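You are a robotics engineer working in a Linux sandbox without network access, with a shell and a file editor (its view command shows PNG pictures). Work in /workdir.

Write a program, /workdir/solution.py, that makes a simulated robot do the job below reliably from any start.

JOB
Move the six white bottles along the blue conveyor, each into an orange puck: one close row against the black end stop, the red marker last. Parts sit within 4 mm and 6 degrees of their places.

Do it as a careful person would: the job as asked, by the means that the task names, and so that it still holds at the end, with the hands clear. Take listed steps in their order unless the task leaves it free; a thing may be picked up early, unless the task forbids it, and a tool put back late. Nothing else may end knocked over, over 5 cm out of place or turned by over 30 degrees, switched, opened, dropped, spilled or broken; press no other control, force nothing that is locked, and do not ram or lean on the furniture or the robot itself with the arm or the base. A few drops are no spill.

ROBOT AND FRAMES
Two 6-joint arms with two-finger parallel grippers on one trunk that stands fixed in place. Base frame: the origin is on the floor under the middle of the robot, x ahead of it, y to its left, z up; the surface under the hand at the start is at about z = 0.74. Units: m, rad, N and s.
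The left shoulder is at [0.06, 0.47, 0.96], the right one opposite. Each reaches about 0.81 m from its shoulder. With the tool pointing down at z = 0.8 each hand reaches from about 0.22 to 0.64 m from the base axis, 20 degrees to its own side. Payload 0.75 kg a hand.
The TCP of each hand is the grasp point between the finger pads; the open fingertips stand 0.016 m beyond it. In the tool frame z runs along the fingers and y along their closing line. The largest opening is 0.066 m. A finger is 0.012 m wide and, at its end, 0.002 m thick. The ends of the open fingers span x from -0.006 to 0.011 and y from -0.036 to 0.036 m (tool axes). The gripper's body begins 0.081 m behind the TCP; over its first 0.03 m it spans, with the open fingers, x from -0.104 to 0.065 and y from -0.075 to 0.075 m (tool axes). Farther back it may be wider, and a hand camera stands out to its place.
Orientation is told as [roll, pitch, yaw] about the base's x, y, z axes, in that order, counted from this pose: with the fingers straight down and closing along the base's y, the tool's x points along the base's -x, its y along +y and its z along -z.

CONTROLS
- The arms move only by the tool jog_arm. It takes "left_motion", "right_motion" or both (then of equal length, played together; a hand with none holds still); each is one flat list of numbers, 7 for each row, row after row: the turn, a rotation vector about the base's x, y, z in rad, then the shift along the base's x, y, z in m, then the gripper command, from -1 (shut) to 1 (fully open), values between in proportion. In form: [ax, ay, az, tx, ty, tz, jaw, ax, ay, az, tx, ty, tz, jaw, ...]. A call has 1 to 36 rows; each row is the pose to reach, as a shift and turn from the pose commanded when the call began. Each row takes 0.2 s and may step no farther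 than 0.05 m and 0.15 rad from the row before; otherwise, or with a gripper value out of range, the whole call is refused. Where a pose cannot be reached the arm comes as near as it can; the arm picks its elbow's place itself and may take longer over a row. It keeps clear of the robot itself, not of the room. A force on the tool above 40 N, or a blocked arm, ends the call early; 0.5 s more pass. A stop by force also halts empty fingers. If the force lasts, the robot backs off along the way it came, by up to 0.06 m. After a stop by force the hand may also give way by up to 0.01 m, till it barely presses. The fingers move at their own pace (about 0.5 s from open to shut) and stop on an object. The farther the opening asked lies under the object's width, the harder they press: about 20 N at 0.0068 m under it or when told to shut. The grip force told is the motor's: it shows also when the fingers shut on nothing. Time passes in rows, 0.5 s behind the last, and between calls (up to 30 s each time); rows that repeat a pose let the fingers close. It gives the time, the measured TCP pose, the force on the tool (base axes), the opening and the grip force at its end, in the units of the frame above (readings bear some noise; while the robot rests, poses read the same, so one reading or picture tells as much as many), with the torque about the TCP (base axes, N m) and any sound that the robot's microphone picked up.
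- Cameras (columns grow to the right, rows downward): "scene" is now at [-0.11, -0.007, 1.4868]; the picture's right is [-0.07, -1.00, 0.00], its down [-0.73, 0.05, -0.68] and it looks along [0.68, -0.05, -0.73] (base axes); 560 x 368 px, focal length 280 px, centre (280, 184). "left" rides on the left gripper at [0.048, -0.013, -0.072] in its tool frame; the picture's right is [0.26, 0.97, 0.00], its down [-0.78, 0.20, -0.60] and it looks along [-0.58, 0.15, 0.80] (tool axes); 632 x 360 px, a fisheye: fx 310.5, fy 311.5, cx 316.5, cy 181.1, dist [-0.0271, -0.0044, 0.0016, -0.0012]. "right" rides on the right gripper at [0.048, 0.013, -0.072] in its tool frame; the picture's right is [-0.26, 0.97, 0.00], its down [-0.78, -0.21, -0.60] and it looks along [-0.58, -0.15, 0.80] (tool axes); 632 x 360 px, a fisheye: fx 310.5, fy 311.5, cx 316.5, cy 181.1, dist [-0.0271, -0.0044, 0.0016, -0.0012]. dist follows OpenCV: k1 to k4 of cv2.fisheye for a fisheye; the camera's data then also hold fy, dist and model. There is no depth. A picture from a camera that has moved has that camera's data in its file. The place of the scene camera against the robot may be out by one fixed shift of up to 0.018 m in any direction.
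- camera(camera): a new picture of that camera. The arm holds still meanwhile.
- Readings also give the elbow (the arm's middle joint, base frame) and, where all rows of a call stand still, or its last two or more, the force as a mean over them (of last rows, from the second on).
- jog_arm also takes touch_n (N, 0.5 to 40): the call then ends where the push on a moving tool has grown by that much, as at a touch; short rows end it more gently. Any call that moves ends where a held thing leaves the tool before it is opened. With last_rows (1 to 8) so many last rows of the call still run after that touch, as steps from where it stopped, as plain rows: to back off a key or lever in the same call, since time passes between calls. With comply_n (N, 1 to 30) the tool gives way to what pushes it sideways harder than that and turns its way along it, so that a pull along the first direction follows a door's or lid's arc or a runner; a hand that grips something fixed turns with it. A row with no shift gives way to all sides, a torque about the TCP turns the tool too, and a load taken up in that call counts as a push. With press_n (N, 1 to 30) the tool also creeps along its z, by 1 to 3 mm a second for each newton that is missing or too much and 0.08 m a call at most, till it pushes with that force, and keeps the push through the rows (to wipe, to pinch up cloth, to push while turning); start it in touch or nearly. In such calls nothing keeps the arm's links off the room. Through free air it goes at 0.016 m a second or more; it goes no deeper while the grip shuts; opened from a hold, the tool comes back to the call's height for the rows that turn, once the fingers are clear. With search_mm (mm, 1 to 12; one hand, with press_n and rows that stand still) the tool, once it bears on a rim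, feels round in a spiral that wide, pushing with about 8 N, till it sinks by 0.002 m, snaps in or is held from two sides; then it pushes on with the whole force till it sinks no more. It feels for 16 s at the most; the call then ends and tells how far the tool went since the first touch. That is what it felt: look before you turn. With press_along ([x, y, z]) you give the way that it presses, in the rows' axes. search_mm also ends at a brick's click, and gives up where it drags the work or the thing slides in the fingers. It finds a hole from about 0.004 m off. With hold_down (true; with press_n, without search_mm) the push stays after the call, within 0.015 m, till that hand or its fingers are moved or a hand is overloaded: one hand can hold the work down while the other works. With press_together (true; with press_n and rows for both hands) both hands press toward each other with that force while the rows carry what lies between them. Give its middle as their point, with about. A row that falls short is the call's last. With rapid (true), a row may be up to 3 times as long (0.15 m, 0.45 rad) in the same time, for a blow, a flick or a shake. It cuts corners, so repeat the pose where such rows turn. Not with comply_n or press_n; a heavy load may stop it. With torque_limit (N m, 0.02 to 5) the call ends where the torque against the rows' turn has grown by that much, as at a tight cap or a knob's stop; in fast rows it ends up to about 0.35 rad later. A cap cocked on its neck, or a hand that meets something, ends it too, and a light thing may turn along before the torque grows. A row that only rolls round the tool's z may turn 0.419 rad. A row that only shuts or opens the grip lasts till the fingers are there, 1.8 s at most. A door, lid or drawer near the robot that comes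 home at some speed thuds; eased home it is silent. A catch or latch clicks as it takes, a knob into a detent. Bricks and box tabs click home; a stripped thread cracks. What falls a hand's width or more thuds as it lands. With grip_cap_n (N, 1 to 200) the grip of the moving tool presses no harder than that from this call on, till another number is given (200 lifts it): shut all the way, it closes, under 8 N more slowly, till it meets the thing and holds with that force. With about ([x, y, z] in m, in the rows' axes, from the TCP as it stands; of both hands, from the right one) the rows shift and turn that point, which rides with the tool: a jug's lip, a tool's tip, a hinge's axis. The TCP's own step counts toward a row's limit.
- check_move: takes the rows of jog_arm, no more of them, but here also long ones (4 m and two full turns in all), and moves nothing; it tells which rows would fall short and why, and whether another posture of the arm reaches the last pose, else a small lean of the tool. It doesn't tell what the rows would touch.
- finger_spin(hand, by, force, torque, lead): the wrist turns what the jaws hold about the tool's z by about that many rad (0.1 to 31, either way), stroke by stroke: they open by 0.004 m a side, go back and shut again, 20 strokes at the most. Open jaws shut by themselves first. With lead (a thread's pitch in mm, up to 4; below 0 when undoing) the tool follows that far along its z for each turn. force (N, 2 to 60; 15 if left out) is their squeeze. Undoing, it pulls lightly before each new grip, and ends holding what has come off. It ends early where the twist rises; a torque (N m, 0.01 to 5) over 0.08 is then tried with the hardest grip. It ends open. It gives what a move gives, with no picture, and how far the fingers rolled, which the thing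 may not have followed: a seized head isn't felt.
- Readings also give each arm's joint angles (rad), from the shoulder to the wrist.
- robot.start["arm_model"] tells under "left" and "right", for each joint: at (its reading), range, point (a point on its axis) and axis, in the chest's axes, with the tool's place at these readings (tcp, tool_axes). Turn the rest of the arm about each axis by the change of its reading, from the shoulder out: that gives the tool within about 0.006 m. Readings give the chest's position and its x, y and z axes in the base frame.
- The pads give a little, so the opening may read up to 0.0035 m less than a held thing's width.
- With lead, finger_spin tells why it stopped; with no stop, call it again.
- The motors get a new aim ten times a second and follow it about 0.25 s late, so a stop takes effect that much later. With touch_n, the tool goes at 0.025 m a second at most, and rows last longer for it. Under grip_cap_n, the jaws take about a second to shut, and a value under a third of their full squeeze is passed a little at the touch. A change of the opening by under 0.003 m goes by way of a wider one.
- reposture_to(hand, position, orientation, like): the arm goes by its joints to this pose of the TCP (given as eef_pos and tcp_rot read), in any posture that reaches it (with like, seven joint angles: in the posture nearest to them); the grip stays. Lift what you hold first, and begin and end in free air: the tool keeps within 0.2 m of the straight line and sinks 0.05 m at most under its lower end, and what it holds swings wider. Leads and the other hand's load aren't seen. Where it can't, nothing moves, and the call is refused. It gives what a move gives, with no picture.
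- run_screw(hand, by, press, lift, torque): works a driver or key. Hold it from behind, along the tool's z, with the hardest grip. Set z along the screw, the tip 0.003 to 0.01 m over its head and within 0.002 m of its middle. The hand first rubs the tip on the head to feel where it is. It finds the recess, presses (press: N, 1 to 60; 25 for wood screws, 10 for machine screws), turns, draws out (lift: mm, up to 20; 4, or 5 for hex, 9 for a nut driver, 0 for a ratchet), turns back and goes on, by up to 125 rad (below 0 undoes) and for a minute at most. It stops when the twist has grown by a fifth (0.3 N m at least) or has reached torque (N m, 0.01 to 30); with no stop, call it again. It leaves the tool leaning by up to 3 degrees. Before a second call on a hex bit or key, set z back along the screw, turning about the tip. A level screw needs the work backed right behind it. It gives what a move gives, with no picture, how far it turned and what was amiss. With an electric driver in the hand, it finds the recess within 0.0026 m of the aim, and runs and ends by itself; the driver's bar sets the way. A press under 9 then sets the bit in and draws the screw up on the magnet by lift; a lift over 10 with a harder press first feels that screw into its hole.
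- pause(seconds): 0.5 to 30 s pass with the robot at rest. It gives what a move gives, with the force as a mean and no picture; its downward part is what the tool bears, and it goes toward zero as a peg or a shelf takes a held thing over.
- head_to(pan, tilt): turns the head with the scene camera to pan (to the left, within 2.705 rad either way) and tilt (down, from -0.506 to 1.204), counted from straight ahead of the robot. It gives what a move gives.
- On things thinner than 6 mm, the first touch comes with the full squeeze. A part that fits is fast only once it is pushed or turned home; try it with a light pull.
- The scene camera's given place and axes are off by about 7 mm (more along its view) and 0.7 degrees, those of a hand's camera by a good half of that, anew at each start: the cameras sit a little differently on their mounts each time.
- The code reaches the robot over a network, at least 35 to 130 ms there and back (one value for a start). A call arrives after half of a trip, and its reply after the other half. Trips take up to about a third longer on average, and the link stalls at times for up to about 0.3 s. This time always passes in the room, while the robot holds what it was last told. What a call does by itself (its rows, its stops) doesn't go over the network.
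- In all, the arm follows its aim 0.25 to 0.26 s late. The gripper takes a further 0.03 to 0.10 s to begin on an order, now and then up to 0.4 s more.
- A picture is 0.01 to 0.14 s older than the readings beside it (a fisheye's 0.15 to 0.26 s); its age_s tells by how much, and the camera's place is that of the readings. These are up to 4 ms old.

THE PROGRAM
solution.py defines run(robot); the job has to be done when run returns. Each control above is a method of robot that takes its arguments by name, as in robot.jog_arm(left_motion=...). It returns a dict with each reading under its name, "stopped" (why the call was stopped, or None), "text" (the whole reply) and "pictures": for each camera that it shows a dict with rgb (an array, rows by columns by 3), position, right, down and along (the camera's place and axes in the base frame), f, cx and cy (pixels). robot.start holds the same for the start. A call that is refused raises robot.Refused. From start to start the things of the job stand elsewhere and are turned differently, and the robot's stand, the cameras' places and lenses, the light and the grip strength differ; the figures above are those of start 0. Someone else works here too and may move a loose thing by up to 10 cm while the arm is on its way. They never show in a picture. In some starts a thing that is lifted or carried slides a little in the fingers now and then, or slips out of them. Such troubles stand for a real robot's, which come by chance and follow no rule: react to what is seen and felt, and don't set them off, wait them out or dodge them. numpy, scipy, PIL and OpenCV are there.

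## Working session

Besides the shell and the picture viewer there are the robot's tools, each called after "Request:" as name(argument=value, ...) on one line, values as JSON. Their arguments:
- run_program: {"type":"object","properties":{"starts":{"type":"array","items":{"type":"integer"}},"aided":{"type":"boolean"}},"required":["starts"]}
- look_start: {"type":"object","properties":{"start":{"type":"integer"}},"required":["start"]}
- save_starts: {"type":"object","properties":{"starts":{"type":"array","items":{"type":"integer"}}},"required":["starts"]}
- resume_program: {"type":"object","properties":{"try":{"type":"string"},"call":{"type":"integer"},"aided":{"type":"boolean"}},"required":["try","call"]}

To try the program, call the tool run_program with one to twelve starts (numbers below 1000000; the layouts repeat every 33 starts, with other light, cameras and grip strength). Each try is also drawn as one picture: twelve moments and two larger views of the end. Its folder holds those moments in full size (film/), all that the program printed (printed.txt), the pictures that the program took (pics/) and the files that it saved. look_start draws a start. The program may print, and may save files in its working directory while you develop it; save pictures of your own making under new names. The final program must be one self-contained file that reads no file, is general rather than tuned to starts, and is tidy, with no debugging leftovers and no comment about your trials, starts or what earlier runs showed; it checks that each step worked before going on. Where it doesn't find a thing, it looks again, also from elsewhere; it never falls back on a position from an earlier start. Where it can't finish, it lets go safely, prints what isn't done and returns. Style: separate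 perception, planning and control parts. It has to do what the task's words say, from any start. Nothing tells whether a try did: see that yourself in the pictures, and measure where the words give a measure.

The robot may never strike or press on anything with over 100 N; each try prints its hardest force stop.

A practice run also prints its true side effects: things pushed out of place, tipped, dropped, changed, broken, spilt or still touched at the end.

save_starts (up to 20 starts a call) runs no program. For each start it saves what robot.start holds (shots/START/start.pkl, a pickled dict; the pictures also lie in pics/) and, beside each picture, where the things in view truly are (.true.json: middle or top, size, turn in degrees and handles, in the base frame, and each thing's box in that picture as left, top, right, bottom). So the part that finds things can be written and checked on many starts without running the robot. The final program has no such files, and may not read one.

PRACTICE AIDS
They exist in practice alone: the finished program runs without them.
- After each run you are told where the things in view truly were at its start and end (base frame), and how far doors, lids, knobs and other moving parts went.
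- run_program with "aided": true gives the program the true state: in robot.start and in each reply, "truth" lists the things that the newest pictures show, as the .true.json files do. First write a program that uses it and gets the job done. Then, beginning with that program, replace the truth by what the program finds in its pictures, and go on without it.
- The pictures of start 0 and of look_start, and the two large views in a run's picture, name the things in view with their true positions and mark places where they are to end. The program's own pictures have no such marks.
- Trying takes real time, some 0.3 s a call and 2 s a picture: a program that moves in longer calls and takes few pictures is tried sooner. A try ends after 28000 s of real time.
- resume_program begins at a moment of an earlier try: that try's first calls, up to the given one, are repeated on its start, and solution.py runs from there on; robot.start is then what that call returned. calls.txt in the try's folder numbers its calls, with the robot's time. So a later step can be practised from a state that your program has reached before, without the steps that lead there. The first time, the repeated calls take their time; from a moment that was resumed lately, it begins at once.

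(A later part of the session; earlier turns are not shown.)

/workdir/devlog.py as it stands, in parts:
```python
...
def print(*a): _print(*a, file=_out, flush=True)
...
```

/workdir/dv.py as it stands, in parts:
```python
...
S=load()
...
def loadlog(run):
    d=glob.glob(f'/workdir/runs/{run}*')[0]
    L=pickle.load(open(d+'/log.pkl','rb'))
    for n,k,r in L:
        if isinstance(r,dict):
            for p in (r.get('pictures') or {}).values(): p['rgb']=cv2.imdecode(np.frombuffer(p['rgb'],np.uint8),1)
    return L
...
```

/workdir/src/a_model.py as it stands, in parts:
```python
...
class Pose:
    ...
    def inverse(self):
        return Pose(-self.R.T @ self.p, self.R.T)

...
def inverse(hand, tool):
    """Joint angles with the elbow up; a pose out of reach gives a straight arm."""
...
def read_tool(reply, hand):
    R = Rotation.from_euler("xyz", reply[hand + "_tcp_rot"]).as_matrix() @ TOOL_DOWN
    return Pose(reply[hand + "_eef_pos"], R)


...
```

```bash
cd /workdir; sed -n 520,600p src/b_percep.py; cat src/c_plan.py
```

```text
    def expected(self, thing, picture, view):
        """Where the picture should show a thing's middle, how that moves with the state, and its noise."""
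        eye, eye_rows = view
        pose, rows = self.owner_rows(thing, self.belief.mean)
        point = pose @ (UP * TEMPLATE_MIDDLE[thing.kind])
        seen = eye.inverse() @ point
        slope = picture.gradient(seen[None])[0] @ eye.R.T
        rows = np.hstack([slope, np.cross(point, slope)]) @ (rows - eye_rows)
        return picture.project(seen), rows, 1.0 + 0.003 * picture.focal[0] / length(seen)

    def edges(self, camera, picture, owners, state, widest):
        """Look for the owners' outlines near where the state puts them."""
        eye, eye_rows = self.eye_rows(camera, picture, state)
        to_camera = eye.inverse()
        parts = []
        for owner in owners:
            pose, rows = self.owner_rows(owner, state)
            outlines = (finger_outlines(self.opening[owner]) if owner in HANDS
                        else OUTLINES[owner.kind](pose.inverse() @ eye.p))
            parts += [(owner, outline, pose, rows - eye_rows, pose @ outline.points) for outline in outlines]
        everything = np.vstack([part[4] for part in parts])
        shown = picture.contains(picture.project(to_camera @ everything), 6)
        if owners != [camera]:
            present = [self.belt] + [thing for thing in self.known() if not thing.missing]
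            kept, self.belief.mean = self.belief.mean, state
            shown[shown] = ~self.hidden(self.screens(camera, present), eye, everything[shown])
            self.belief.mean = kept
        found = []
        for (owner, outline, pose, twist, points), use in zip(parts, np.split(shown, np.cumsum([len(p[4]) for p in parts]))):
            if not use.any():
                continue
            points, seen = points[use], to_camera @ points[use]
            pixels, slope = picture.project(seen), picture.gradient(seen) @ eye.R.T
            tangents = unit(np.einsum("nij,nj->ni", slope, outline.tangents[use] @ pose.R.T))
            normals = tangents[:, ::-1] * (1, -1)
            normals *= np.sign(np.einsum("ni,nij,nj->n", normals, slope, outline.outward[use] @ pose.R.T))[:, None]
            pull = np.einsum("ni,nij->nj", normals, slope)
            rows = np.hstack([pull, np.cross(points, pull)]) @ twist
            bias = self.belief.block["bias"][list(EDGE_SHIFT).index(outline.name)]
            rows[:, bias] = np.hypot(0.3, 0.0002 * length(pull))
            pixels = pixels + normals * (EDGE_SHIFT[outline.name] + rows[:, bias] * state[bias])[:, None]
            spread = np.sqrt(np.maximum(np.sum(rows @ self.belief.cov * rows, axis=1), 0))
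            misfit, contrast = picture.find_edges(outline.channel, pixels, normals, np.minimum(3 * spread + 2.5, widest))
            found.append(Edges(owner, outline.name, rows, misfit, contrast > EDGE_CONTRAST[outline.channel],
                               length(pull), pixels, normals))
        return found

    def fit(self, camera, picture, owners, reaches):
        """Fit the outlines to the picture, coarse to fine. Gives each owner's shown and agreeing points."""
        state, cov, found = self.belief.mean.copy(), self.belief.cov, []
        for reach in reaches:
            found = self.edges(camera, picture, owners, state, reach)
            if not found:
                return {}
            rows = np.vstack([part.rows for part in found])
            misfit = np.concatenate([part.misfit for part in found])
            sharp = np.concatenate([part.sharp for part in found])
            noise = np.concatenate([np.hypot(0.4, 0.00025 * part.scale) for part in found])
            crowd = np.concatenate([np.full(len(part.sharp), max(1.0, part.sharp.sum() / 4)) for part in found])
            target, left = misfit + rows @ (state - self.belief.mean), np.zeros(len(misfit))
            for _ in range(4):
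                weight = sharp / (noise * np.sqrt(crowd) * (1 + (left / np.maximum(2 * noise, reach / 3)) ** 2))
                state, cov = self.belief.solve(rows * weight[:, None], target * weight)
                left = target - rows @ (state - self.belief.mean)
        self.belief.mean, self.belief.cov = state, cov
        agreeing = sharp & (np.abs(left) < 1.0 + 2 * noise)
        support = {}
        for part, good in zip(found, np.split(agreeing, np.cumsum([len(part.sharp) for part in found]))):
            shown, count = support.get(part.owner, (0, 0))
            support[part.owner] = shown + len(good), count + good.sum()
        return support


# ======================================================================================
# Planning: clearances, grips, relay spots and paths
# ======================================================================================

PAD = np.array([0.0029, 0.0, 0.011])
GRIP_HEIGHT = {"puck": 0.0215, "bottle": 0.088, "marker": 0.084}
GRIP_WIDTH = {"puck": 2 * PUCK_RADIUS, "bottle": 2 * CAP_RADIUS, "marker": 2 * STEM_RADIUS}
APPROACH_OPENING = {"puck": 0.062, "bottle": 0.042, "marker": 0.04}
RELEASE_OPENING = {"puck": 0.057, "bottle": 0.035, "marker": 0.032}
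HEIGHT = {kind: shape[-1][2] for kind, shape in SHAPES.items()}
STAND_OFF = 0.032
RELAY_COST = 2.0
JOINT_LOW = np.array([-2.0, -1.2, 0.55, -2.5, 0.25, -2.6])
JOINT_HIGH = np.array([2.0, 1.19, 2.7, 2.5, 2.1, 2.6])

Grip = namedtuple("Grip", "cost heading tilt")
Carry = namedtuple("Carry", "cost hand source target foot")


def between(start, end, count):
    return np.array(start) + np.linspace(0, 1, count)[:, None] * (np.array(end) - start)


FINGER_POINTS = np.vstack([between(tip, root, 15) for tip, root in (
    ((-0.0025, 0.0, 0.016), (-0.022, 0.005, -0.04)), ((-0.0025, 0.002, 0.016), (-0.02, 0.024, -0.04)),
    ((0.008, 0.0, 0.016), (0.02, 0.005, -0.04)), ((0.008, 0.002, 0.016), (0.02, 0.024, -0.04)))] + [KNUCKLE_CORNERS])
BODY_POINTS = np.vstack([box_corners((-0.025, 0.025), np.linspace(-0.075, 0.075, 11), (-0.081, -0.111)),
                         box_corners((-0.104, -0.08, -0.05), (-0.025, 0.0, 0.025), (-0.081, -0.125)),
                         box_corners((-0.035, 0.035), (-0.035, 0.0, 0.035), (-0.11, -0.14, -0.2))])
CAMERA_POINTS = np.vstack([box_corners((0.039,), (-0.011, 0.011), (-0.066,)), box_corners((0.056,), (-0.011, 0.011), (-0.073,)),
                           box_corners((0.065,), (-0.011, 0.011), (-0.086,)), box_corners((0.045,), (-0.011, 0.011), (-0.095,))])


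def hand_points(hand, opening):
    finger = FINGER_POINTS + (0, opening / 2, 0)
    camera = CAMERA_POINTS + (0, 0.013 if hand == "right" else -0.013, 0)
    return np.vstack([finger, finger * (1, -1, 1), BODY_POINTS, camera])


def load_points(kind):
    angles = np.linspace(0, 2 * np.pi, 12, endpoint=False)
    return np.vstack([ring(radius, z, angles) for radius, low, high in SHAPES[kind] for z in (low, high)])


def outside(excess):
    """The signed distance from a box or cylinder, given by how much each of its bounds is passed."""
    return length(np.maximum(excess, 0)) + np.minimum(excess.max(axis=-1), 0)


class Obstacles:
    """The table, the conveyor, the card behind it and the things, apart from one."""

    def __init__(self, world, apart_from=None):
        self.to_belt = world.pose(world.belt).inverse()
        cylinders = []
        for thing in world.known():
            if thing is not apart_from and not thing.holder:
                pose = world.pose(thing)
                cylinders += [(*pose.p[:2], radius, pose.p[2] + high) for radius, _, high in SHAPES[thing.kind]]
                if thing.kind == "bottle":
                    cylinders.append((*pose.p[:2], BOTTLE_RADIUS, pose.p[2] + CAP_LOW - 0.003))
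        self.cylinders = np.array(cylinders).reshape(-1, 4)

    def distance(self, points):
        x, y, z = (self.to_belt @ points).T
        along = np.abs(y - BELT_LENGTH / 2 + 0.025) - BELT_LENGTH / 2 - 0.025
        gaps = [points[:, 2] - TABLE_Z,
                outside(np.stack([np.abs(x) - FRAME_HALF_WIDTH, along, z], -1)),
                outside(np.stack([np.abs(np.abs(x) - RAIL_OUTER) - (RAIL_OUTER - RAIL_INNER), along, z - RAIL_TOP], -1)),
                outside(np.stack([np.abs(x) - FRAME_HALF_WIDTH, np.abs(y + STOP_THICKNESS / 2) - STOP_THICKNESS / 2,
                                  z - STOP_HEIGHT], -1)),
                0.9 * (0.055 + 0.5 * (points[:, 2] - TABLE_Z) - x)]
        if len(self.cylinders):
            radial = length(points[:, None, :2] - self.cylinders[:, :2]) - self.cylinders[:, 2]
            gaps.append(outside(np.stack([radial, points[:, 2:] - self.cylinders[:, 3]], -1)).min(axis=1))
        return np.min(gaps, axis=0)

    def clearance(self, points):
        return self.distance(points).min()


def reachable(joints):
    return bool(np.all(joints > JOINT_LOW) and np.all(joints < JOINT_HIGH))


def bearing(hand, point):
    return np.arctan2(*(point - SHOULDER[hand])[1::-1])


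def least_tilt(hand, point):
    """About how far the fingers must swing outward to reach a point."""
    return np.arcsin(np.clip((length((point - SHOULDER[hand])[..., :2]) - 0.575) / 0.21, 0, 1))


def tilt_cost(tilt):
    return 1.5 * tilt ** 2


def gripping(kind, foot, grip):
    """The tool's pose with its pads on a thing that stands at the foot."""
    axes = tool_axes(grip.heading, grip.tilt)
    return Pose(foot + UP * GRIP_HEIGHT[kind] - axes @ PAD, axes)


def backed_off(tool, distance):
    return tool.shifted(-distance * tool.R[:, 2])


def stand_off(tool):
    """The pose from which the open fingers go in straight, their tips well over the thing's top."""
    return backed_off(tool, STAND_OFF / -tool.R[2, 2])


def best_grip(world, obstacles, hand, kind, foot, tilt, opening, rise):
    """The heading that leaves the hand the most room at a thing's foot, and lets it rise from there."""
    points, grips = hand_points(hand, opening), []
    for swing in np.radians(np.arange(-90, 91, 10)):
        grip = Grip(0.0, bearing(hand, foot) + swing, tilt)
        tool = gripping(kind, foot, grip)
        joints = world.joints_for(hand, tool)
        if not all(reachable(world.joints_for(hand, pose)) for pose in (tool, tool.shifted(UP * rise), stand_off(tool))):
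            continue
        gaps = obstacles.distance(np.vstack([pose @ points for pose in (tool, backed_off(tool, 0.015), stand_off(tool))]))
        wanted = np.tile(np.where(points[:, 2] > 0.0, 0.006, np.where(points[:, 2] > -0.02, 0.009, 0.016)), 3)
        cost = (3 * max(0.0, (1 - gaps / wanted).max()) ** 2 + 0.12 * swing ** 2
                + 4 * max(0.0, 0.8 - joints[2]) ** 2 + 3 * max(0.0, 0.5 - joints[4]) ** 2)
        if gaps.min() > 0.0005:
            grips.append(grip._replace(cost=cost))
    return min(grips, default=None)


def plan_carry(world, thing, start, foot, hand):
    """The best grips at both ends for one hand to carry a thing upright from start to foot, or None."""
    obstacles, carries = Obstacles(world, thing), []
    top = max(start[2], foot[2]) + PUCK_HEIGHT + 0.012
    least = max(least_tilt(hand, start), least_tilt(hand, foot))
    for tilt in np.radians(np.arange(0, 58, 5)):
        if carries and tilt_cost(tilt) + 0.3 > min(carries).cost:
            break
        if tilt < least - 0.15:
            continue
        target = best_grip(world, obstacles, hand, thing.kind, foot, tilt, RELEASE_OPENING[thing.kind], top - foot[2])
        source = target and best_grip(world, obstacles, hand, thing.kind, start, tilt, APPROACH_OPENING[thing.kind], top - start[2])
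        if source:
            carries.append(Carry(source.cost + target.cost + tilt_cost(tilt), hand, source, target, foot))
    return min(carries, default=None)


def relay_spots(world, thing, foot, giver, taker):
    """Free spots on the table that suit both hands, the handiest first and not close together."""
    start, belt = world.pose(thing).p, world.pose(world.belt).p
    spots = grid((0.28, belt[0] - 0.085), (-0.25, 0.26), TABLE_Z, 0.015)
    others = np.array([world.pose(other).p for other in world.known() if other is not thing])
    others = others[others[:, 2] < BELT_Z - 0.02]
    room = length(spots[:, None] - others).min(axis=1) if len(others) else np.ones(len(spots))
    cost = 1.5 * (length(spots - start) + length(spots - foot)) + 12 * np.maximum(0.12 - room, 0)
    for hand, end in ((giver, start), (taker, foot)):
        here, there = least_tilt(hand, spots), least_tilt(hand, end)
        cost += tilt_cost(np.maximum(here, there)) + 0.5 * np.maximum(there - here - 0.3, 0)
    usable = (room > 0.07) & (length(spots - start) > 0.05)
    spots, cost, chosen = spots[usable], cost[usable], []
    for spot in spots[np.argsort(cost)]:
        if all(length(spot - other) > 0.05 for other in chosen):
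            chosen.append(spot)
    return chosen


def plan_route(world, thing, foot):
    """The first carry of the best way to the foot: direct, or by way of the table and the other hand."""
    start = world.pose(thing).p
    direct = min(filter(None, (plan_carry(world, thing, start, foot, hand) for hand in HANDS)), default=None)
    if direct and direct.cost < RELAY_COST:
        return direct
    routes = [(direct.cost, direct)] if direct else []
    giver, taker = (min(HANDS, key=lambda hand: length(end - SHOULDER[hand])) for end in (start, foot))
    for count, spot in enumerate(relay_spots(world, thing, foot, giver, taker)[:8]):
        if count >= 2 and routes:
            break
        second = plan_carry(world, thing, spot, foot, taker)
        first = second and plan_carry(world, thing, start, spot, giver)
        if first:
            routes.append((first.cost + second.cost + RELAY_COST / 2, first))
    return min(routes, key=lambda route: route[0])[1] if routes else None


def straight(start, end, step):
    """Poses along the straight way, without the first."""
    count = int(np.ceil(max(length(end.p - start.p) / step, length(start.turn_to(end)) / (4 * step), 1)))
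    return [start.toward(end, (k + 1) / count) for k in range(count)]


def transit(world, hand, goal, load=None):
    """Poses from the tool's own to the goal, just high enough over all that lies on the way."""
    start, obstacles = world.tool(hand), Obstacles(world, load)
    points, margin, step = hand_points(hand, world.opening[hand]), 0.035, 0.03
    if load:
        points = np.vstack([points, world.own_pose(load) @ load_points(load.kind)])
        margin, step = 0.012, 0.016
    first, last = world.joints[hand], world.joints_for(hand, goal)
    count = int(max(length(goal.p - start.p) / 0.008, np.abs(last - first).max() / 0.04)) + 2
    poses = [world.tool_at(hand, joints) for joints in between(first, last, count)]
    if length((goal.p - start.p)[:2]) < 0.012 and length(start.turn_to(goal)) < 0.1:
        return straight(start, goal, step)
    lowest = []
    for pose in poses:
        height = min(start.p[2], goal.p[2])
        while (gap := obstacles.clearance(pose @ points + UP * (height - pose.p[2]))) < margin and height < 1.1:
            height += max(margin - gap, 0.002)
        lowest.append(height)
    lowest[0], lowest[-1] = max(lowest[0], start.p[2]), max(lowest[-1], goal.p[2])
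    along = np.r_[0, np.cumsum([length((b.p - a.p)[:2]) for a, b in zip(poses, poses[1:])])]
    apart = np.maximum(np.abs(along[:, None] - along) - 0.02, 0)
    heights = (np.array(lowest) - (1.2 if load else 0.3) * apart).max(axis=1)
    corners = [start] + [pose.shifted(UP * (height - pose.p[2])) for pose, height in zip(poses, heights)] + [goal]
    return resampled(corners, step)


def resampled(corners, step):
    """Poses at an even pace along the corners, without the first."""
    marks = np.r_[0, np.cumsum([max(length(b.p - a.p), length(a.turn_to(b)) / 4, 1e-9) for a, b in zip(corners, corners[1:])])]
    places = np.interp(np.linspace(0, marks[-1], int(marks[-1] / step) + 2)[1:], marks, np.arange(len(marks)))
    return [corners[int(at)].toward(corners[min(int(at) + 1, len(corners) - 1)], at % 1) for at in places]
```

```bash
cd /workdir; cat src/d_ctrl.py src/e_job.py
```

```text
# ======================================================================================
# Control: moving soft arms precisely, and the skills built on that
# ======================================================================================


class Trouble(Exception):
    """A step did not work; the job takes stock and goes on from what it finds."""


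def droop(hand, joints):
    """How far each joint sags under gravity, and how far friction makes it trail its aim."""
    _, fore, tool = links(hand, joints)
    outward = about_z(joints[0])[:, 0]
    wrist = tool.p - WRIST_TO_TCP * tool.R[:, 2]
    elbow_out, wrist_out, tool_out = (np.array([fore.p, wrist, tool.p]) - SHOULDER[hand]) @ outward
    torque = np.cross(tool.p - wrist, -UP)
    sag = np.array([0.0, 0.0163 * elbow_out + 0.0192 * wrist_out + 0.0158 * tool_out,
                    0.0295 * (wrist_out - elbow_out) + 0.0046 * (tool_out - elbow_out),
                    0.045 * torque @ fore.R[:, 2], 0.037 * torque @ (fore.R @ about_z(joints[3]))[:, 1], 0.0])
    return sag, np.array([0.0046, 0.62 * abs(sag[1]), 0.008, 0.002, 0.0016, 0.0044])


class Arm:
    """Drives one arm so that its tool truly gets to the poses asked, in spite of sag and friction."""

    def __init__(self, robot, world, hand):
        self.robot, self.world, self.hand = robot, world, hand
        self.aim = None
        self.way, self.extra = np.zeros(6), np.zeros(6)
        self.opening = MAX_OPENING
        self.reply = robot.start

    def take(self, reply):
        self.reply = reply
        self.world.note(reply)

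    @property
    def tool(self):
        return self.world.tool(self.hand)

    def reposture(self, pose):
        """Go by the joints to a pose as the motors read it; afterwards the commanded pose is known."""
        like = np.insert(inverse(self.hand, pose), 2, 0.0)
        angles = Rotation.from_matrix(pose.R @ TOOL_DOWN).as_euler("xyz")
        self.take(self.robot.reposture_to(hand=self.hand, position=pose.p.tolist(), orientation=angles.tolist(),
                                          like=like.tolist()))
        self.aim, self.way, self.extra = pose, np.zeros(6), np.zeros(6)

    def aim_for(self, joints):
        sag, play = droop(self.hand, joints)
        return forward(self.hand, joints - sag + play * self.way + self.extra)

    def send(self, aims, **options):
        steps, last = [], self.aim
        for aim in aims:
            steps += straight(last, aim, 0.036)
            last = aim
        for first in range(0, len(steps), 36):
            part = steps[first:first + 36]
            rows = [np.r_[self.aim.turn_to(aim), aim.p - self.aim.p, 2 * self.opening / MAX_OPENING - 1] for aim in part]
            self.take(self.robot.jog_arm(**{self.hand + "_motion": np.concatenate(rows).tolist()}, **options))
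            self.aim = part[-1]
            if self.reply["stopped"]:
                self.aim = self.aim_for(self.world.joints[self.hand])
                raise Trouble(f"the {self.hand} arm stopped: {self.reply['stopped']}")

    def follow(self, poses, rest=1):
        aims, last = [], self.world.joints[self.hand]
        for pose in poses:
            joints = self.world.joints_for(self.hand, pose)
            joints[2] = max(joints[2], 0.4)
            moving = np.abs(joints - last) > 0.0015
            self.extra[moving & (np.sign(joints - last) != self.way)] = 0.0
            self.way[moving] = np.sign(joints - last)[moving]
            last = np.where(moving, joints, last)
            aims.append(self.aim_for(joints))
        self.send(aims + aims[-1:] * rest)

    def move(self, goal, step=0.012):
        self.follow(straight(self.tool, goal, step))

    def travel(self, goal, load=None):
        self.follow(transit(self.world, self.hand, goal, load))

    def settle(self, goal, point, tolerance, height_tolerance=0.0015):
        """Nudge the joints until a point of the tool is where the goal has it. Gives what is left."""
        weights = 1 / np.r_[tolerance, tolerance, height_tolerance, [0.008] * 3]
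        for attempt in range(7):
            tool, joints = self.tool, self.world.joints[self.hand]
            error = np.r_[goal @ point - tool @ point, tool.turn_to(goal)]
            if attempt == 6 or (length(error[:2]) < tolerance and abs(error[2]) < height_tolerance and length(error[3:]) < 0.015):
                return error[:3]
            moved = [self.world.tool_at(self.hand, joints + 1e-5 * step) for step in np.eye(6)]
            slopes = np.array([np.r_[m @ point - tool @ point, tool.turn_to(m)] for m in moved]).T * 1e5 * weights[:, None]
            used = np.ones(6, bool)
            for _ in range(2):
                change = np.zeros(6)
                part = slopes[:, used]
                change[used] = np.linalg.solve(part.T @ part + np.eye(used.sum()) / 0.012 ** 2, part.T @ (error * weights))
                used = np.abs(change) > min(0.0006, 0.5 * np.abs(change).max())
            change *= used
            sag, play = droop(self.hand, joints)
            way = np.where(used, np.sign(change), self.way)
            aim = inverse(self.hand, self.aim) + change
            aim = np.where(way != self.way, joints + change - sag + 0.9 * play * way, aim)
            self.way, self.extra = way, np.clip(aim - (joints + change - sag + play * way), -0.012, 0.012)
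            self.send([self.aim_for(joints + change)])

    def set_opening(self, opening):
        self.opening = opening
        self.send([self.aim] * 3)


def sideways(vector):
    return length(vector[:2])


def held_doubt(shift, pivot):
    """A held thing slides along the pads and pivots about the closing line, but hardly otherwise."""
    return np.array([shift, 0.0002, shift, 0.003, pivot, 0.003])


class Hands:
    """Looking, picking up and setting down, each with its checks."""

    def __init__(self, robot):
        self.robot, self.world = robot, World(robot.start)
        self.arms = {hand: Arm(robot, self.world, hand) for hand in HANDS}
        self.active = None

    def look(self, camera):
        self.world.observe(camera, Picture(self.robot.camera(camera=camera)["pictures"][camera]))

    def rest_pose(self, hand, wide):
        side = np.sign(SHOULDER[hand][1])
        return Pose((0.3, 0.55 * side, 1.1), TOOL_DOWN) if wide else Pose((0.38, 0.4 * side, 0.99), tool_axes(-0.3 * side, 0))

    def use(self, hand):
        """Give one arm the workspace."""
        if self.active not in (None, hand):
            self.arms[self.active].travel(self.rest_pose(self.active, False))
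        self.active = hand
        return self.arms[hand]

    def park(self):
        for hand, arm in self.arms.items():
            pose = self.rest_pose(hand, True)
            if arm.aim is None or length(arm.tool.p - pose.p) > 0.05:
                if arm.aim is not None:
                    arm.travel(pose)
                arm.reposture(pose)
        self.active = None

    def view(self, hand, spot, swing, tilt, distance):
        """Look at a spot with a hand's camera."""
        arm = self.use(hand)
        axes = tool_axes(bearing(hand, spot) + swing, tilt)
        eye = Pose(R=axes) @ self.world.mounts[hand]
        arm.travel(Pose(spot - distance * unit(eye.R[:, 2] + 0.3 * axes[:, 2]) - eye.p, axes))
        self.look(hand)

    def pick(self, thing, hand, grip):
        arm, world, kind = self.use(hand), self.world, thing.kind
        arm.opening = APPROACH_OPENING[kind]
        expected = world.pose(thing).p
        arm.travel(stand_off(gripping(kind, expected, grip)))
        self.look(hand)
        standing = world.pose(thing)
        if not thing.confirmed or length(standing.p - expected) > 0.009:
            raise Trouble(f"{thing.name} is not where it was")
        goal = gripping(kind, standing.p, grip)
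        arm.follow(resampled([arm.tool, backed_off(goal, 0.026), goal], 0.009))
        if length(goal @ PAD - arm.tool @ PAD) > 0.007 or length(arm.settle(goal, PAD, 0.0012)) > 0.004:
            world.doubt(thing, sliding(0.005))
            raise Trouble(f"the fingers did not get round {thing.name}")
        arm.set_opening(0.0)
        if abs(world.opening[hand] + 0.001 - GRIP_WIDTH[kind]) > 0.004:
            world.doubt(thing, sliding(0.01))
            raise Trouble(f"the fingers missed {thing.name}")
        own = arm.tool.inverse() @ standing
        own = own.shifted((0, -(own @ (UP * GRIP_HEIGHT[kind]))[1], 0))
        world.attach(thing, hand, own, held_doubt(0.001, 0.01) + (0, 0.0002, 0, 0.005, 0, 0.005))

    def holding(self, thing, foot, grip):
        """The tool's pose at which the held thing stands upright at the foot."""
        own, axes = self.world.own_pose(thing), tool_axes(grip.heading, grip.tilt)
        axes = turn(np.cross(axes @ own.R[:, 2], UP)) @ axes
        return Pose(foot - axes @ own.p, axes)

    def inspect_load(self, thing):
        """Measure how the thing sits in the fingers, and the place under it."""
        hand = thing.holder
        picture = Picture(self.robot.camera(camera=hand)["pictures"][hand])
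        for shift, pivot in ((0.001, 0.02), (0.004, 0.12)):
            self.world.doubt(thing, held_doubt(shift, pivot))
            self.world.observe(hand, picture)
            if thing.confirmed:
                return
        raise Trouble(f"{thing.name} sits badly in the fingers")

    def lower(self, thing, foot, grip, step):
        """Take the held thing's foot to a point; gives by how much it stays above it."""
        arm = self.arms[thing.holder]
        arm.move(self.holding(thing, foot, grip), step)
        return self.world.pose(thing).p[2] - foot[2]

    def thread(self, thing, where, grip, rim, tolerance):
        """Bring the held thing's foot in below a rim that stands so high round its place."""
        arm, world = self.arms[thing.holder], self.world
        for offset in [np.zeros(3)] * 2 + list(ring(2 * tolerance, 0.0, np.radians([0, 180, 60, 240, 120, 300]))):
            arm.travel(self.holding(thing, where() + UP * (rim + 0.012), grip), thing)
            self.inspect_load(thing)
            goal = self.holding(thing, where() + offset + UP * (rim + 0.0025), grip)
            arm.move(goal, 0.005)
            arm.settle(goal, world.own_pose(thing).p, tolerance)
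            if self.lower(thing, where() + offset + UP * (rim - 0.007), grip, 0.003) < 0.0035:
                return
        raise Trouble(f"{thing.name} does not go in")

    def let_go(self, thing, foot):
        """Set the held thing down at the foot's height, open, draw back and see that it stands."""
        hand, world = thing.holder, self.world
        arm = self.arms[hand]
        here = world.pose(thing).p
        arm.move(arm.tool.shifted(UP * (foot[2] - here[2] - 0.002)), 0.006)
        here = world.pose(thing).p
        arm.set_opening(RELEASE_OPENING[thing.kind])
        world.put(thing, Pose((*here[:2], foot[2])), sliding(0.002))
        arm.move(stand_off(arm.tool))
        self.look(hand)
        if not thing.confirmed:
            raise Trouble(f"{thing.name} is not seen where it was set down")

    def set_on_table(self, thing, foot, grip):
        self.arms[thing.holder].travel(self.holding(thing, foot + UP * 0.014, grip), thing)
        self.inspect_load(thing)
        self.lower(thing, foot + UP * 0.003, grip, 0.005)
        self.let_go(thing, foot)

    def set_in_puck(self, bottle, puck, grip):
        def where():
            return self.world.pose(puck).p + UP * PUCK_FLOOR

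        self.thread(bottle, where, grip, PUCK_HEIGHT - PUCK_FLOOR, 0.0006)
        self.let_go(bottle, where())

    def set_in_row(self, thing, slot, gap, grip):
        """Lower it between the rails a little upstream of its slot, then slide it up to what stands there."""
        arm, upstream = self.arms[thing.holder], self.world.pose(self.world.belt).R[:, 1]
        self.thread(thing, lambda: slot() + gap * upstream, grip, RAIL_TOP, 0.0009)
        arm.follow(resampled([arm.tool] + [self.holding(thing, slot() + UP * 0.003 + ahead * upstream, grip)
                                           for ahead in (gap - 0.002, -0.002)], 0.003))
        self.let_go(thing, slot())


# ======================================================================================
# The job
# ======================================================================================


class Job:
    def __init__(self, robot):
        self.robot, self.hands = robot, Hands(robot)
        self.world = self.hands.world

    def lane(self, thing):
        """A thing's foot in the belt's frame: across, upstream of the stop, and up."""
        return self.world.pose(self.world.belt).inverse() @ self.world.pose(thing).p

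    def on_belt(self, things):
        standing = [thing for thing in things if thing.base is not None and not thing.missing and self.lane(thing)[2] > -0.02]
        return sorted(standing, key=lambda thing: self.lane(thing)[1])

    def bottle_in(self, puck):
        return next((bottle for bottle in self.on_belt(self.world.bottles)
                     if sideways(self.lane(bottle) - self.lane(puck)) < 0.01), None)

    def slot_after(self, neighbour):
        along = self.lane(neighbour)[1] + PITCH if neighbour else PUCK_RADIUS
        return self.world.pose(self.world.belt) @ (0.0, along, 0.0)

    def begin(self):
        hands, world = self.hands, self.world
        for hand in HANDS:
            world.observe(hand, Picture(self.robot.start["pictures"][hand]), fingers=True)
        hands.park()
        self.robot.head_to(pan=0.0, tilt=0.8)
        self.robot.pause(seconds=0.5)
        hands.look("scene")
        belt = world.pose(world.belt)
        middle = np.array([belt.p[0] - 0.13, 0.0, TABLE_Z])
        hands.view("left", belt @ (-0.03, 0.66, 0.0), 0.5, 0.0, 0.22)
        hands.view("left", middle + (0, 0.08, 0), -0.4, 0.0, 0.28)
        hands.view("right", middle + (0, 0.04, 0), 0.4, 0.0, 0.28)
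        hands.view("right", belt @ (0.0, 0.03, 0.0), -1.2, 0.0, 0.19)

    def bring(self, thing, foot, finish):
        """Carry a thing to the foot and finish with it there, or take it half way for the other hand."""
        carry = plan_route(self.world, thing, foot)
        if carry is None:
            raise Trouble(f"{thing.name} is out of reach")
        self.hands.pick(thing, carry.hand, carry.source)
        if carry.foot is foot:
            finish(carry.target)
        else:
            self.hands.set_on_table(thing, carry.foot, carry.target)

    def add_to_row(self, thing, neighbour):
        gap = 0.005 if neighbour else 0.009
        self.bring(thing, self.slot_after(neighbour) + (0, gap / 2, 0),
                   lambda grip: self.hands.set_in_row(thing, lambda: self.slot_after(neighbour), gap, grip))

    def step(self):
        """Do the next piece of the job; False once there is none left."""
        world = self.world
        row = self.on_belt(world.pucks)
        empty = [puck for puck in row if not self.bottle_in(puck)]
        if len(row) < BOTTLES:
            spare = [puck for puck in world.pucks if puck not in row and puck.base is not None and not puck.missing]
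            if not spare:
                raise Trouble("a puck is not to be seen")
            self.add_to_row(min(spare, key=lambda puck: length(world.pose(puck).p - SHOULDER["right"])), row[-1] if row else None)
        elif empty:
            loaded = [self.bottle_in(puck) for puck in row]
            spare = [bottle for bottle in world.bottles if bottle not in loaded and bottle.base is not None and not bottle.missing]
            if not spare:
                raise Trouble("a bottle is not to be seen")
            bottle, puck = min(spare, key=lambda bottle: (self.lane(bottle)[2] > -0.02, -self.lane(bottle)[1])), empty[-1]
            self.bring(bottle, world.pose(puck).p + UP * PUCK_FLOOR, lambda grip: self.hands.set_in_puck(bottle, puck, grip))
        elif not self.on_belt([world.marker]):
            self.add_to_row(world.marker, row[-1])
        else:
            return False
        return True

    def recover(self):
        hands, world = self.hands, self.world
        arm = hands.arms[hands.active]
        for thing in world.things:
            if thing.holder:
                here = world.pose(thing).p
                if world.opening[thing.holder] > GRIP_WIDTH[thing.kind] - 0.005 and "stopped" not in self.trouble:
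                    raise RuntimeError("still holding")
                world.put(thing, Pose((*here[:2], BELT_Z if abs(self.lane(thing)[0]) < 0.03 else TABLE_Z)), sliding(0.02))
        hands.look(arm.hand)
        arm.set_opening(max(arm.opening, 0.05))
        arm.move(backed_off(arm.tool, 0.03).shifted(UP * 0.03))
        arm.reposture(arm.aim)
        self.robot.pause(seconds=1.0)
        hands.look(arm.hand)
        hands.look(arm.hand)
        if any(thing.missing for thing in world.things):
            hands.park()
            hands.look("scene")
            hands.look("scene")

    def run(self):
        self.begin()
        troubles = 0
        while troubles < 6:
            try:
                if not self.step():
                    break
            except Trouble as trouble:
                print("TROUBLE", trouble)
                self.trouble = str(trouble)
                troubles += 1
                if self.hands.active:
                    self.recover()
        self.hands.park()


def run(robot):
    Job(robot).run()
```

```bash
cd /workdir; cat devlog.py dv.py build.sh; ls runs | tail -20; ls runs/008_start3 runs/008_start3/film
```

```text
# ---- development wrapper
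import pickle, time, traceback
LOG = []
_print = print
_out = open('out.txt', 'w')
def print(*a): _print(*a, file=_out, flush=True)
def _slim(r):
    r = dict(r); r.pop('text', None)
    if r.get('pictures'):
        r['pictures'] = {c: dict(p, rgb=cv2.imencode('.png', np.ascontiguousarray(p['rgb']))[1].tobytes()) for c, p in r['pictures'].items()}
    return r
class Logged:
    def __init__(s, robot):
        s._r = robot; s.start = robot.start; s.Refused = robot.Refused; s.truth = robot.start.get('truth'); s.n = 0
        LOG.append(('start', {}, _slim(robot.start)))
    def __getattr__(s, name):
        def call(**kw):
            s.n += 1
            try:
                r = getattr(s._r, name)(**kw)
            except s.Refused as e:
                LOG.append((name, kw, str(e))); raise
            LOG.append((name, kw, _slim(r)))
            s.truth = r.get('truth')
            if r.get('stopped'): print('   STOPPED', s.n, r['stopped'])
            return r
        return call
_KIND = {'orange puck': 'puck', 'white bottle': 'bottle', 'red lot marker': 'marker'}
def mm(v): return np.round(np.asarray(v) * 1000, 1).tolist()
def true_of(robot, world, thing):
    c = [x for x in robot.truth or [] if _KIND.get(x['name']) == thing.kind]
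    p = world.pose(thing) @ (UP * HEIGHT[thing.kind] / 2)
    if not c: return 'est %s' % mm(p)
    x = min(c, key=lambda x: length(p - x['centre']))
    return 'true %s t%s err %s' % ([round(v * 1000) for v in x['centre']], x['tilt'], mm(p - x['centre']))
def _wrap(owner, name, after, before=None):
    f = owner[name] if isinstance(owner, dict) else getattr(owner, name)
    def g(*a, **k):
        b = before(*a, **k) if before else None
        r = f(*a, **k)
        after(r, b, *a, **k)
        return r
    if isinstance(owner, dict): owner[name] = g
    else: setattr(owner, name, g)
_R = {}
def _st(w): return ''.join('-' if t.base is None else 'C' if t.confirmed else 'M' if t.missing else '.' for t in w.things)
def _obs(r, b, w, cam, pic, fingers=False):
    if not fingers:
        print('  ', _R['r'].n, 'look', cam, _st(w), mm(w.pose(w.belt).p) if w.belt.base is not None else None)
        if 'hook' in _R: _R['hook'](w, cam, pic)
_wrap(World, 'observe', _obs)
_wrap(globals(), 'plan_route', lambda r, b, w, t, foot: print(_R['r'].n, t.name, mm(w.pose(t).p), '->', r and (r.hand, mm(r.foot), round(float(r.cost), 2), np.degrees([r.source.heading, r.target.heading, r.target.tilt]).round().tolist())))
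def _held(w): return next((t for t in w.things if t.holder), None)
def _tr(w): return true_of(_R['r'], w, _held(w)) if _held(w) else ''
_wrap(Arm, 'settle', lambda r, b, a, goal, point, *_: print('   settle', b[1], mm(r), a.robot.n - b[0], _tr(a.world)), lambda a, goal, point, *_: (a.robot.n, mm(goal @ point - a.tool @ point)))
_wrap(Hands, 'pick', lambda r, b, h, t, hand, g: print('   gripped', h.world.opening[hand], h.arms[hand].reply[hand + '_grasp_force'], _tr(h.world)))
_wrap(Hands, 'inspect_load', lambda r, b, h, t: print('   held shift', mm(h.world.own_pose(t).p - b.p), 'turn', np.degrees(b.turn_to(h.world.own_pose(t))).round(1).tolist(), 'lean %.1f' % np.degrees(h.world.pose(t).lean()), _tr(h.world)), lambda h, t: h.world.own_pose(t))
_wrap(Hands, 'lower', lambda r, b, h, t, foot, *_: print('   lower', mm(h.world.pose(t).p - foot), _tr(h.world), h.arms[t.holder].reply[t.holder + '_wrist_force']))
_wrap(Hands, 'let_go', lambda r, b, h, t, foot: print('   placed', true_of(h.robot, h.world, t), 'was', b), lambda h, t, foot: _tr(h.world))
_run = run
def run(robot):
    t0 = time.time()
    try:
        _R['r'] = Logged(robot); _run(_R['r'])
    except Exception:
        print(traceback.format_exc())
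    finally:
        print('calls', len(LOG), 'pictures', sum(l[0] == 'camera' for l in LOG), 'real', round(time.time() - t0), 'cpu', round(time.process_time()))
        if type(robot).__name__ != 'Replay': pickle.dump(LOG, open('log.pkl', 'wb'))
        _out.close(); _print('done')
import sys,pickle,json,time,types,numpy as np,cv2
from PIL import Image
np.set_printoptions(suppress=True,precision=1,linewidth=200)
import glob
def load():
    m=types.ModuleType('sol'); sys.modules['sol']=m
    for f in sorted(glob.glob('/workdir/src/[a-e]_*.py')): exec(compile(open(f).read(),f,'exec'),m.__dict__)
    return m
S=load()
def sheet(ims,cols,name='/workdir/v/a.png'):
    h=max(i.shape[0] for i in ims); w=max(i.shape[1] for i in ims); rows=(len(ims)+cols-1)//cols
    W=np.zeros((rows*h,cols*w,3),np.uint8)
    for i,m in enumerate(ims): W[i//cols*h:i//cols*h+m.shape[0],i%cols*w:i%cols*w+m.shape[1]]=m
    Image.fromarray(W).save(name)
def draw(w,cam,data,s=1,owners=None):
    pic=S.Picture(data); im=cv2.resize(data['rgb'],None,fx=s,fy=s,interpolation=cv2.INTER_CUBIC)
    for e in w.edges(cam,pic,owners or [w.belt]+w.known(),w.belief.mean,2.5):
        for p,m,sh in zip(e.pixels,e.misfit,e.sharp):
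            cv2.circle(im,tuple(np.round((p+.5)*s-.5).astype(int).tolist()),0 if s<1.5 else 1,(255,0,255) if not sh else (0,255,0) if abs(m)<1.5 else (255,255,0),-1)
    return im
KIND={'orange puck':'puck','white bottle':'bottle','red lot marker':'marker'}
def errs(w,truth):
    out=[]
    for t in w.known():
        c=[x for x in truth if KIND.get(x['name'])==t.kind]
        if not c: continue
        p=w.pose(t)@[0,0,.014 if t.kind=='puck' else .048]
        d=min((p-np.array(x['centre']) for x in c),key=np.linalg.norm); out.append((t,d))
    return out
def loadlog(run):
    d=glob.glob(f'/workdir/runs/{run}*')[0]
    L=pickle.load(open(d+'/log.pkl','rb'))
    for n,k,r in L:
        if isinstance(r,dict):
            for p in (r.get('pictures') or {}).values(): p['rgb']=cv2.imdecode(np.frombuffer(p['rgb'],np.uint8),1)
    return L
def pics(run,idx,cols=2,s=1):
    L=loadlog(run); ims=[]
    for i in idx:
        im=list(L[i][2]['pictures'].values())[0]['rgb']; im=cv2.resize(im,None,fx=s,fy=s,interpolation=cv2.INTER_AREA if s<1 else cv2.INTER_CUBIC)
        cv2.putText(im,str(i),(5,20),0,0.7,(255,255,0),2); ims.append(im)
    sheet(ims,cols)
cd /workdir; if [ "$1" = final ]; then cat src/[a-e]_*.py > solution.py; else cat src/[a-e]_*.py devlog.py > solution.py; fi; python3 -m py_compile solution.py; wc -l solution.py
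002_start1
003_start0
004_start2
004_start7
005_start2
006_start1
006_start2
006_start5
007_start2
008_start0
008_start1
008_start2
008_start3
008_start5
008_start6
runs/008_start3:
calls.txt
film
film.png
log.pkl
out.txt
pics
printed.txt
solution.py

runs/008_start3/film:
00_0s.png
01_5s.png
02_5s.png
03_6s.png
04_15s.png
05_15s.png
06_24s.png
07_24s.png
08_29s.png
09_34s.png
10_34s.png
11_34s.png
```

```bash
cd /workdir; cat runs/008_start3/out.txt | head -40; cat runs/008_start3/calls.txt | cut -c1-200; cat runs/008_start3/printed.txt | head
```

```text
   5 look scene CCCCCCCCCCCCC [653.6, -351.2, 802.0]
   7 look left .........C..C [635.9, -347.5, 802.0]
   9 look left ..C.CCC.C.C.C [629.4, -343.6, 802.0]
   12 look right ..CC.CC...... [623.8, -345.7, 801.9]
   14 look right ............. [617.2, -345.2, 801.9]
14 puck 1 [457.0, -250.8, 740.0] -> ('right', [617.3, -315.7, 801.9], 0.61, [29.0, 65.0, 0.0])
   STOPPED 15 stopped in row 4 (right hand): the force on the tool passed its limit at 40 N (the readings are from after the stop); the commanded pose is now the measured one
TROUBLE the right arm stopped: stopped in row 4 (right hand): the force on the tool passed its limit at 40 N (the readings are from after the stop); the commanded pose is now the measured one
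   16 look right ............. [617.3, -345.3, 801.9]
   STOPPED 18 stopped in row 5 (right hand): the force on the tool passed its limit at 40 N (the readings are from after the stop); the commanded pose is now the measured one
Traceback (most recent call last):
  File "solution.py", line 1358, in run
    if not self.step():
           ~~~~~~~~~^^
  File "solution.py", line 1318, in step
    self.add_to_row(min(spare, key=lambda puck: length(world.pose(puck).p - SHOULDER["right"])), row[-1] if row else None)
    ~~~~~~~~~~~~~~~^^^^^^^^^^^^^^^^^^^^^^^^^^^^^^^^^^^^^^^^^^^^^^^^^^^^^^^^^^^^^^^^^^^^^^^^^^^^^^^^^^^^^^^^^^^^^^^^^^^^^^^
  File "solution.py", line 1306, in add_to_row
    self.bring(thing, self.slot_after(neighbour) + (0, gap / 2, 0),
    ~~~~~~~~~~^^^^^^^^^^^^^^^^^^^^^^^^^^^^^^^^^^^^^^^^^^^^^^^^^^^^^
  File "solution.py", line 1298, in bring
    self.hands.pick(thing, carry.hand, carry.source)
    ~~~~~~~~~~~~~~~^^^^^^^^^^^^^^^^^^^^^^^^^^^^^^^^^
  File "solution.py", line 1412, in g
    r = f(*a, **k)
  File "solution.py", line 1162, in pick
    arm.travel(stand_off(gripping(kind, expected, grip)))
    ~~~~~~~~~~^^^^^^^^^^^^^^^^^^^^^^^^^^^^^^^^^^^^^^^^^^^
  File "solution.py", line 1079, in travel
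    self.follow(transit(self.world, self.hand, goal, load))
    ~~~~~~~~~~~^^^^^^^^^^^^^^^^^^^^^^^^^^^^^^^^^^^^^^^^^^^^
  File "solution.py", line 1073, in follow
    self.send(aims + aims[-1:] * rest)
    ~~~~~~~~~^^^^^^^^^^^^^^^^^^^^^^^^^
  File "solution.py", line 1061, in send
    raise Trouble(f"the {self.hand} arm stopped: {self.reply['stopped']}")
<run_path>.Trouble: the right arm stopped: stopped in row 4 (right hand): the force on the tool passed its limit at 40 N (the readings are from after the stop); the commanded pose is now the measured one

1 2.4 s reposture_to
2 4.0 s reposture_to
3 5.2 s head_to
4 6.2 s pause
5 6.3 s camera
6 10.9 s jog_arm
7 11.0 s camera
8 14.6 s jog_arm
9 14.7 s camera
10 17.9 s jog_arm
11 23.6 s jog_arm
12 23.6 s camera
13 28.6 s jog_arm
14 28.7 s camera
15 30.9 s jog_arm
16 31.0 s camera
17 32.4 s jog_arm
18 33.8 s jog_arm
done
```

View /workdir/runs/008_start3/film.png

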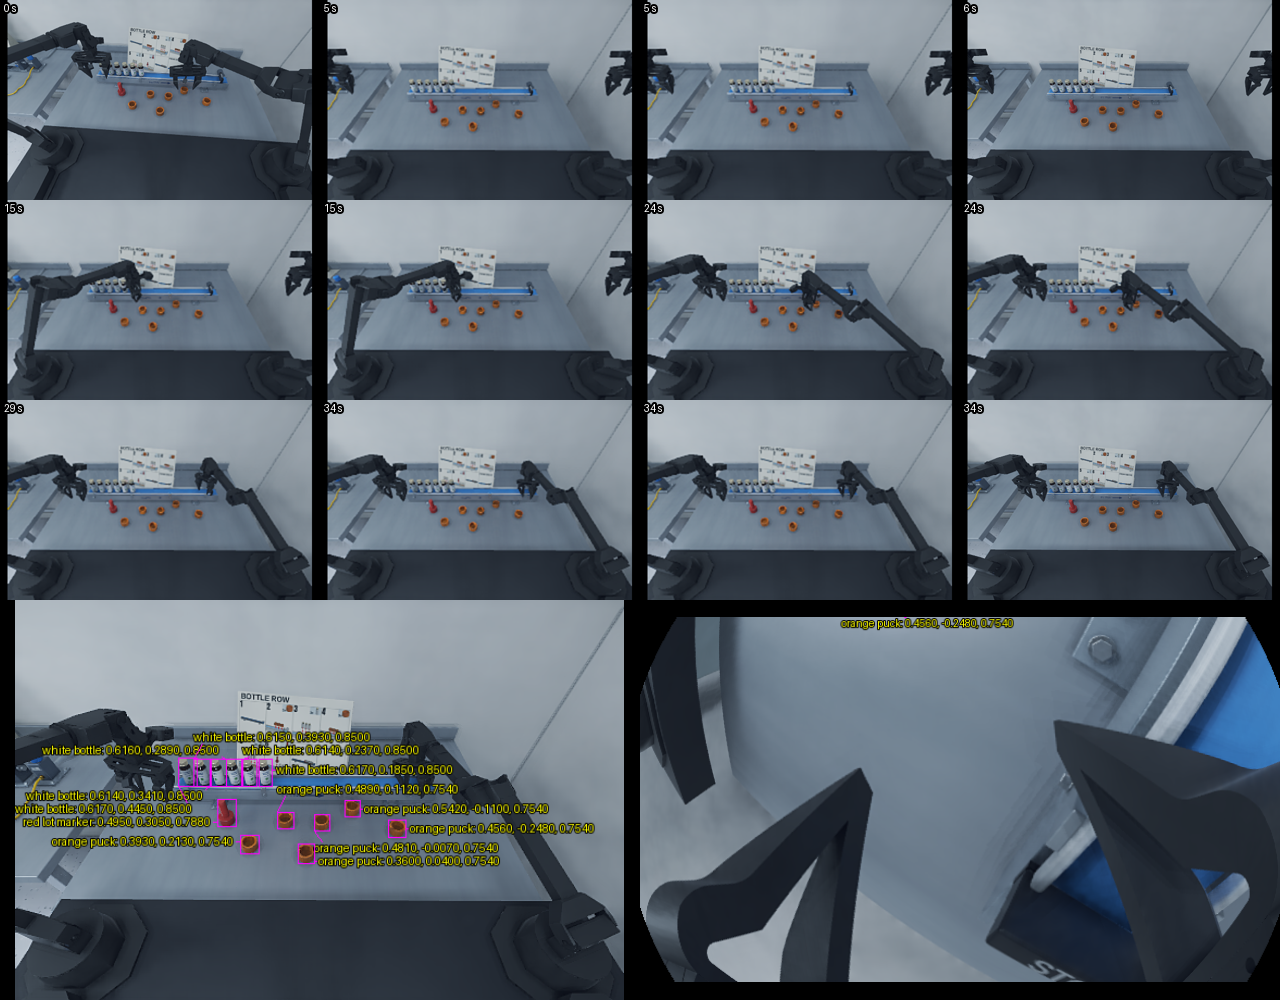

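```bash
cd /workdir; cat > t7.py <<'E'
from dv import *
np.set_printoptions(precision=3)
L=loadlog('008_start3')
for i in (11,13,15,17,18):
    n,k,r=L[i]
    rows=np.array(k['right_motion']).reshape(-1,7)
    print(i,n,len(rows)); print(rows[:6]); print(rows[-1]); print(r['right_eef_pos'],r['right_tcp_rot'],r['right_joint angles'],r['right_wrist_force'],r['stopped'])
    print(S.inverse('right',S.read_tool(r,'right')))
E
python3 t7.py
```

```text
11 jog_arm 25
[[-0.003 -0.004  0.077  0.032  0.01  -0.002  1.   ]
 [-0.004 -0.006  0.14   0.058  0.021 -0.01   1.   ]
 [-0.004 -0.007  0.201  0.082  0.035 -0.018  1.   ]
 [-0.004 -0.009  0.26   0.106  0.051 -0.026  1.   ]
 [-0.004 -0.01   0.318  0.127  0.069 -0.035  1.   ]
 [-0.003 -0.011  0.375  0.147  0.089 -0.043  1.   ]]
[-0.035  0.185  1.239  0.142  0.489 -0.237  1.   ]
[0.4427, -0.0646, 0.8506] [0.085, 0.183, 1.241] [0.813, 1.15, 0.0, 0.358, 0.002, 1.834, -0.421] [4.0, 5.1, 1.3] None
[ 0.813  1.148  0.365  0.002  1.83  -0.419]
13 jog_arm 20
[[-0.032  0.006 -0.135  0.012 -0.016 -0.013  1.   ]
 [-0.009 -0.033 -0.254  0.026 -0.023  0.005  1.   ]
 [-0.008 -0.052 -0.373  0.038 -0.032  0.006  1.   ]
 [-0.005 -0.07  -0.492  0.05  -0.041  0.007  1.   ]
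 [-0.002 -0.087 -0.611  0.062 -0.051  0.008  1.   ]
 [ 0.002 -0.104 -0.731  0.074 -0.06   0.01   1.   ]]
[-0.254 -0.144 -2.21   0.155 -0.229 -0.025  1.   ]
[0.5966, -0.2889, 0.8348] [-0.145, 0.072, -0.988] [0.314, 1.152, 0.0, 0.405, 0.031, 1.745, 1.3] [-3.3, 0.0, 4.2] None
[0.315 1.146 0.415 0.031 1.739 1.3  ]
15 jog_arm 20
[[-0.026  0.088  0.003 -0.015 -0.006 -0.008  0.879]
 [-0.052  0.176  0.006 -0.03  -0.011 -0.015  0.879]
 [-0.024  0.101  0.049 -0.021 -0.003  0.007  0.879]
 [ 0.005  0.027  0.091 -0.012  0.005  0.028  0.879]
 [ 0.034 -0.047  0.134 -0.002  0.012  0.05   0.879]
 [ 0.052 -0.067  0.247 -0.006  0.02   0.052  0.879]]
[ 0.139 -0.173  1.466 -0.137  0.05  -0.034  0.879]
[0.5777, -0.2948, 0.8567] [-0.237, 0.1, -0.989] [0.314, 1.136, 0.0, 0.375, 0.033, 1.885, 1.299] [-4.4, -1.4, 2.8] stopped in row 4 (right hand): the force on the tool passed its limit at 40 N (the readings are from after the stop); the commanded pose is now the measured one
[0.315 1.14  0.369 0.033 1.888 1.298]
17 jog_arm 3
[[0.    0.    0.    0.    0.    0.    0.879]
 [0.    0.    0.    0.    0.    0.    0.879]
 [0.    0.    0.    0.    0.    0.    0.879]]
[0.    0.    0.    0.    0.    0.    0.879]
[0.5721, -0.2967, 0.8376] [-0.265, 0.106, -0.995] [0.314, 1.127, 0.0, 0.463, 0.033, 1.834, 1.3] [17.9, 6.0, -1.8] None
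[0.315 1.126 0.464 0.032 1.834 1.3  ]
18 jog_arm 7
[[-0.018  0.049 -0.001 -0.008 -0.003 -0.012  0.879]
 [-0.045  0.13  -0.    -0.021 -0.007 -0.026  0.879]
 [-0.072  0.212  0.001 -0.034 -0.012 -0.039  0.879]
 [-0.065  0.182 -0.007 -0.031 -0.011 -0.012  0.879]
 [-0.065  0.182 -0.006 -0.033 -0.011 -0.001  0.879]
 [-0.065  0.183 -0.006 -0.034 -0.012  0.009  0.879]]
[-0.065  0.183 -0.006 -0.034 -0.012  0.009  0.879]
[0.5486, -0.3044, 0.827] [-0.399, 0.14, -1.009] [0.316, 1.152, 0.0, 0.48, 0.033, 1.93, 1.3] [11.8, 3.6, 2.7] stopped in row 5 (right hand): the force on the tool passed its limit at 40 N (the readings are from after the stop); the commanded pose is now the measured one
[0.315 1.148 0.488 0.032 1.926 1.301]
```

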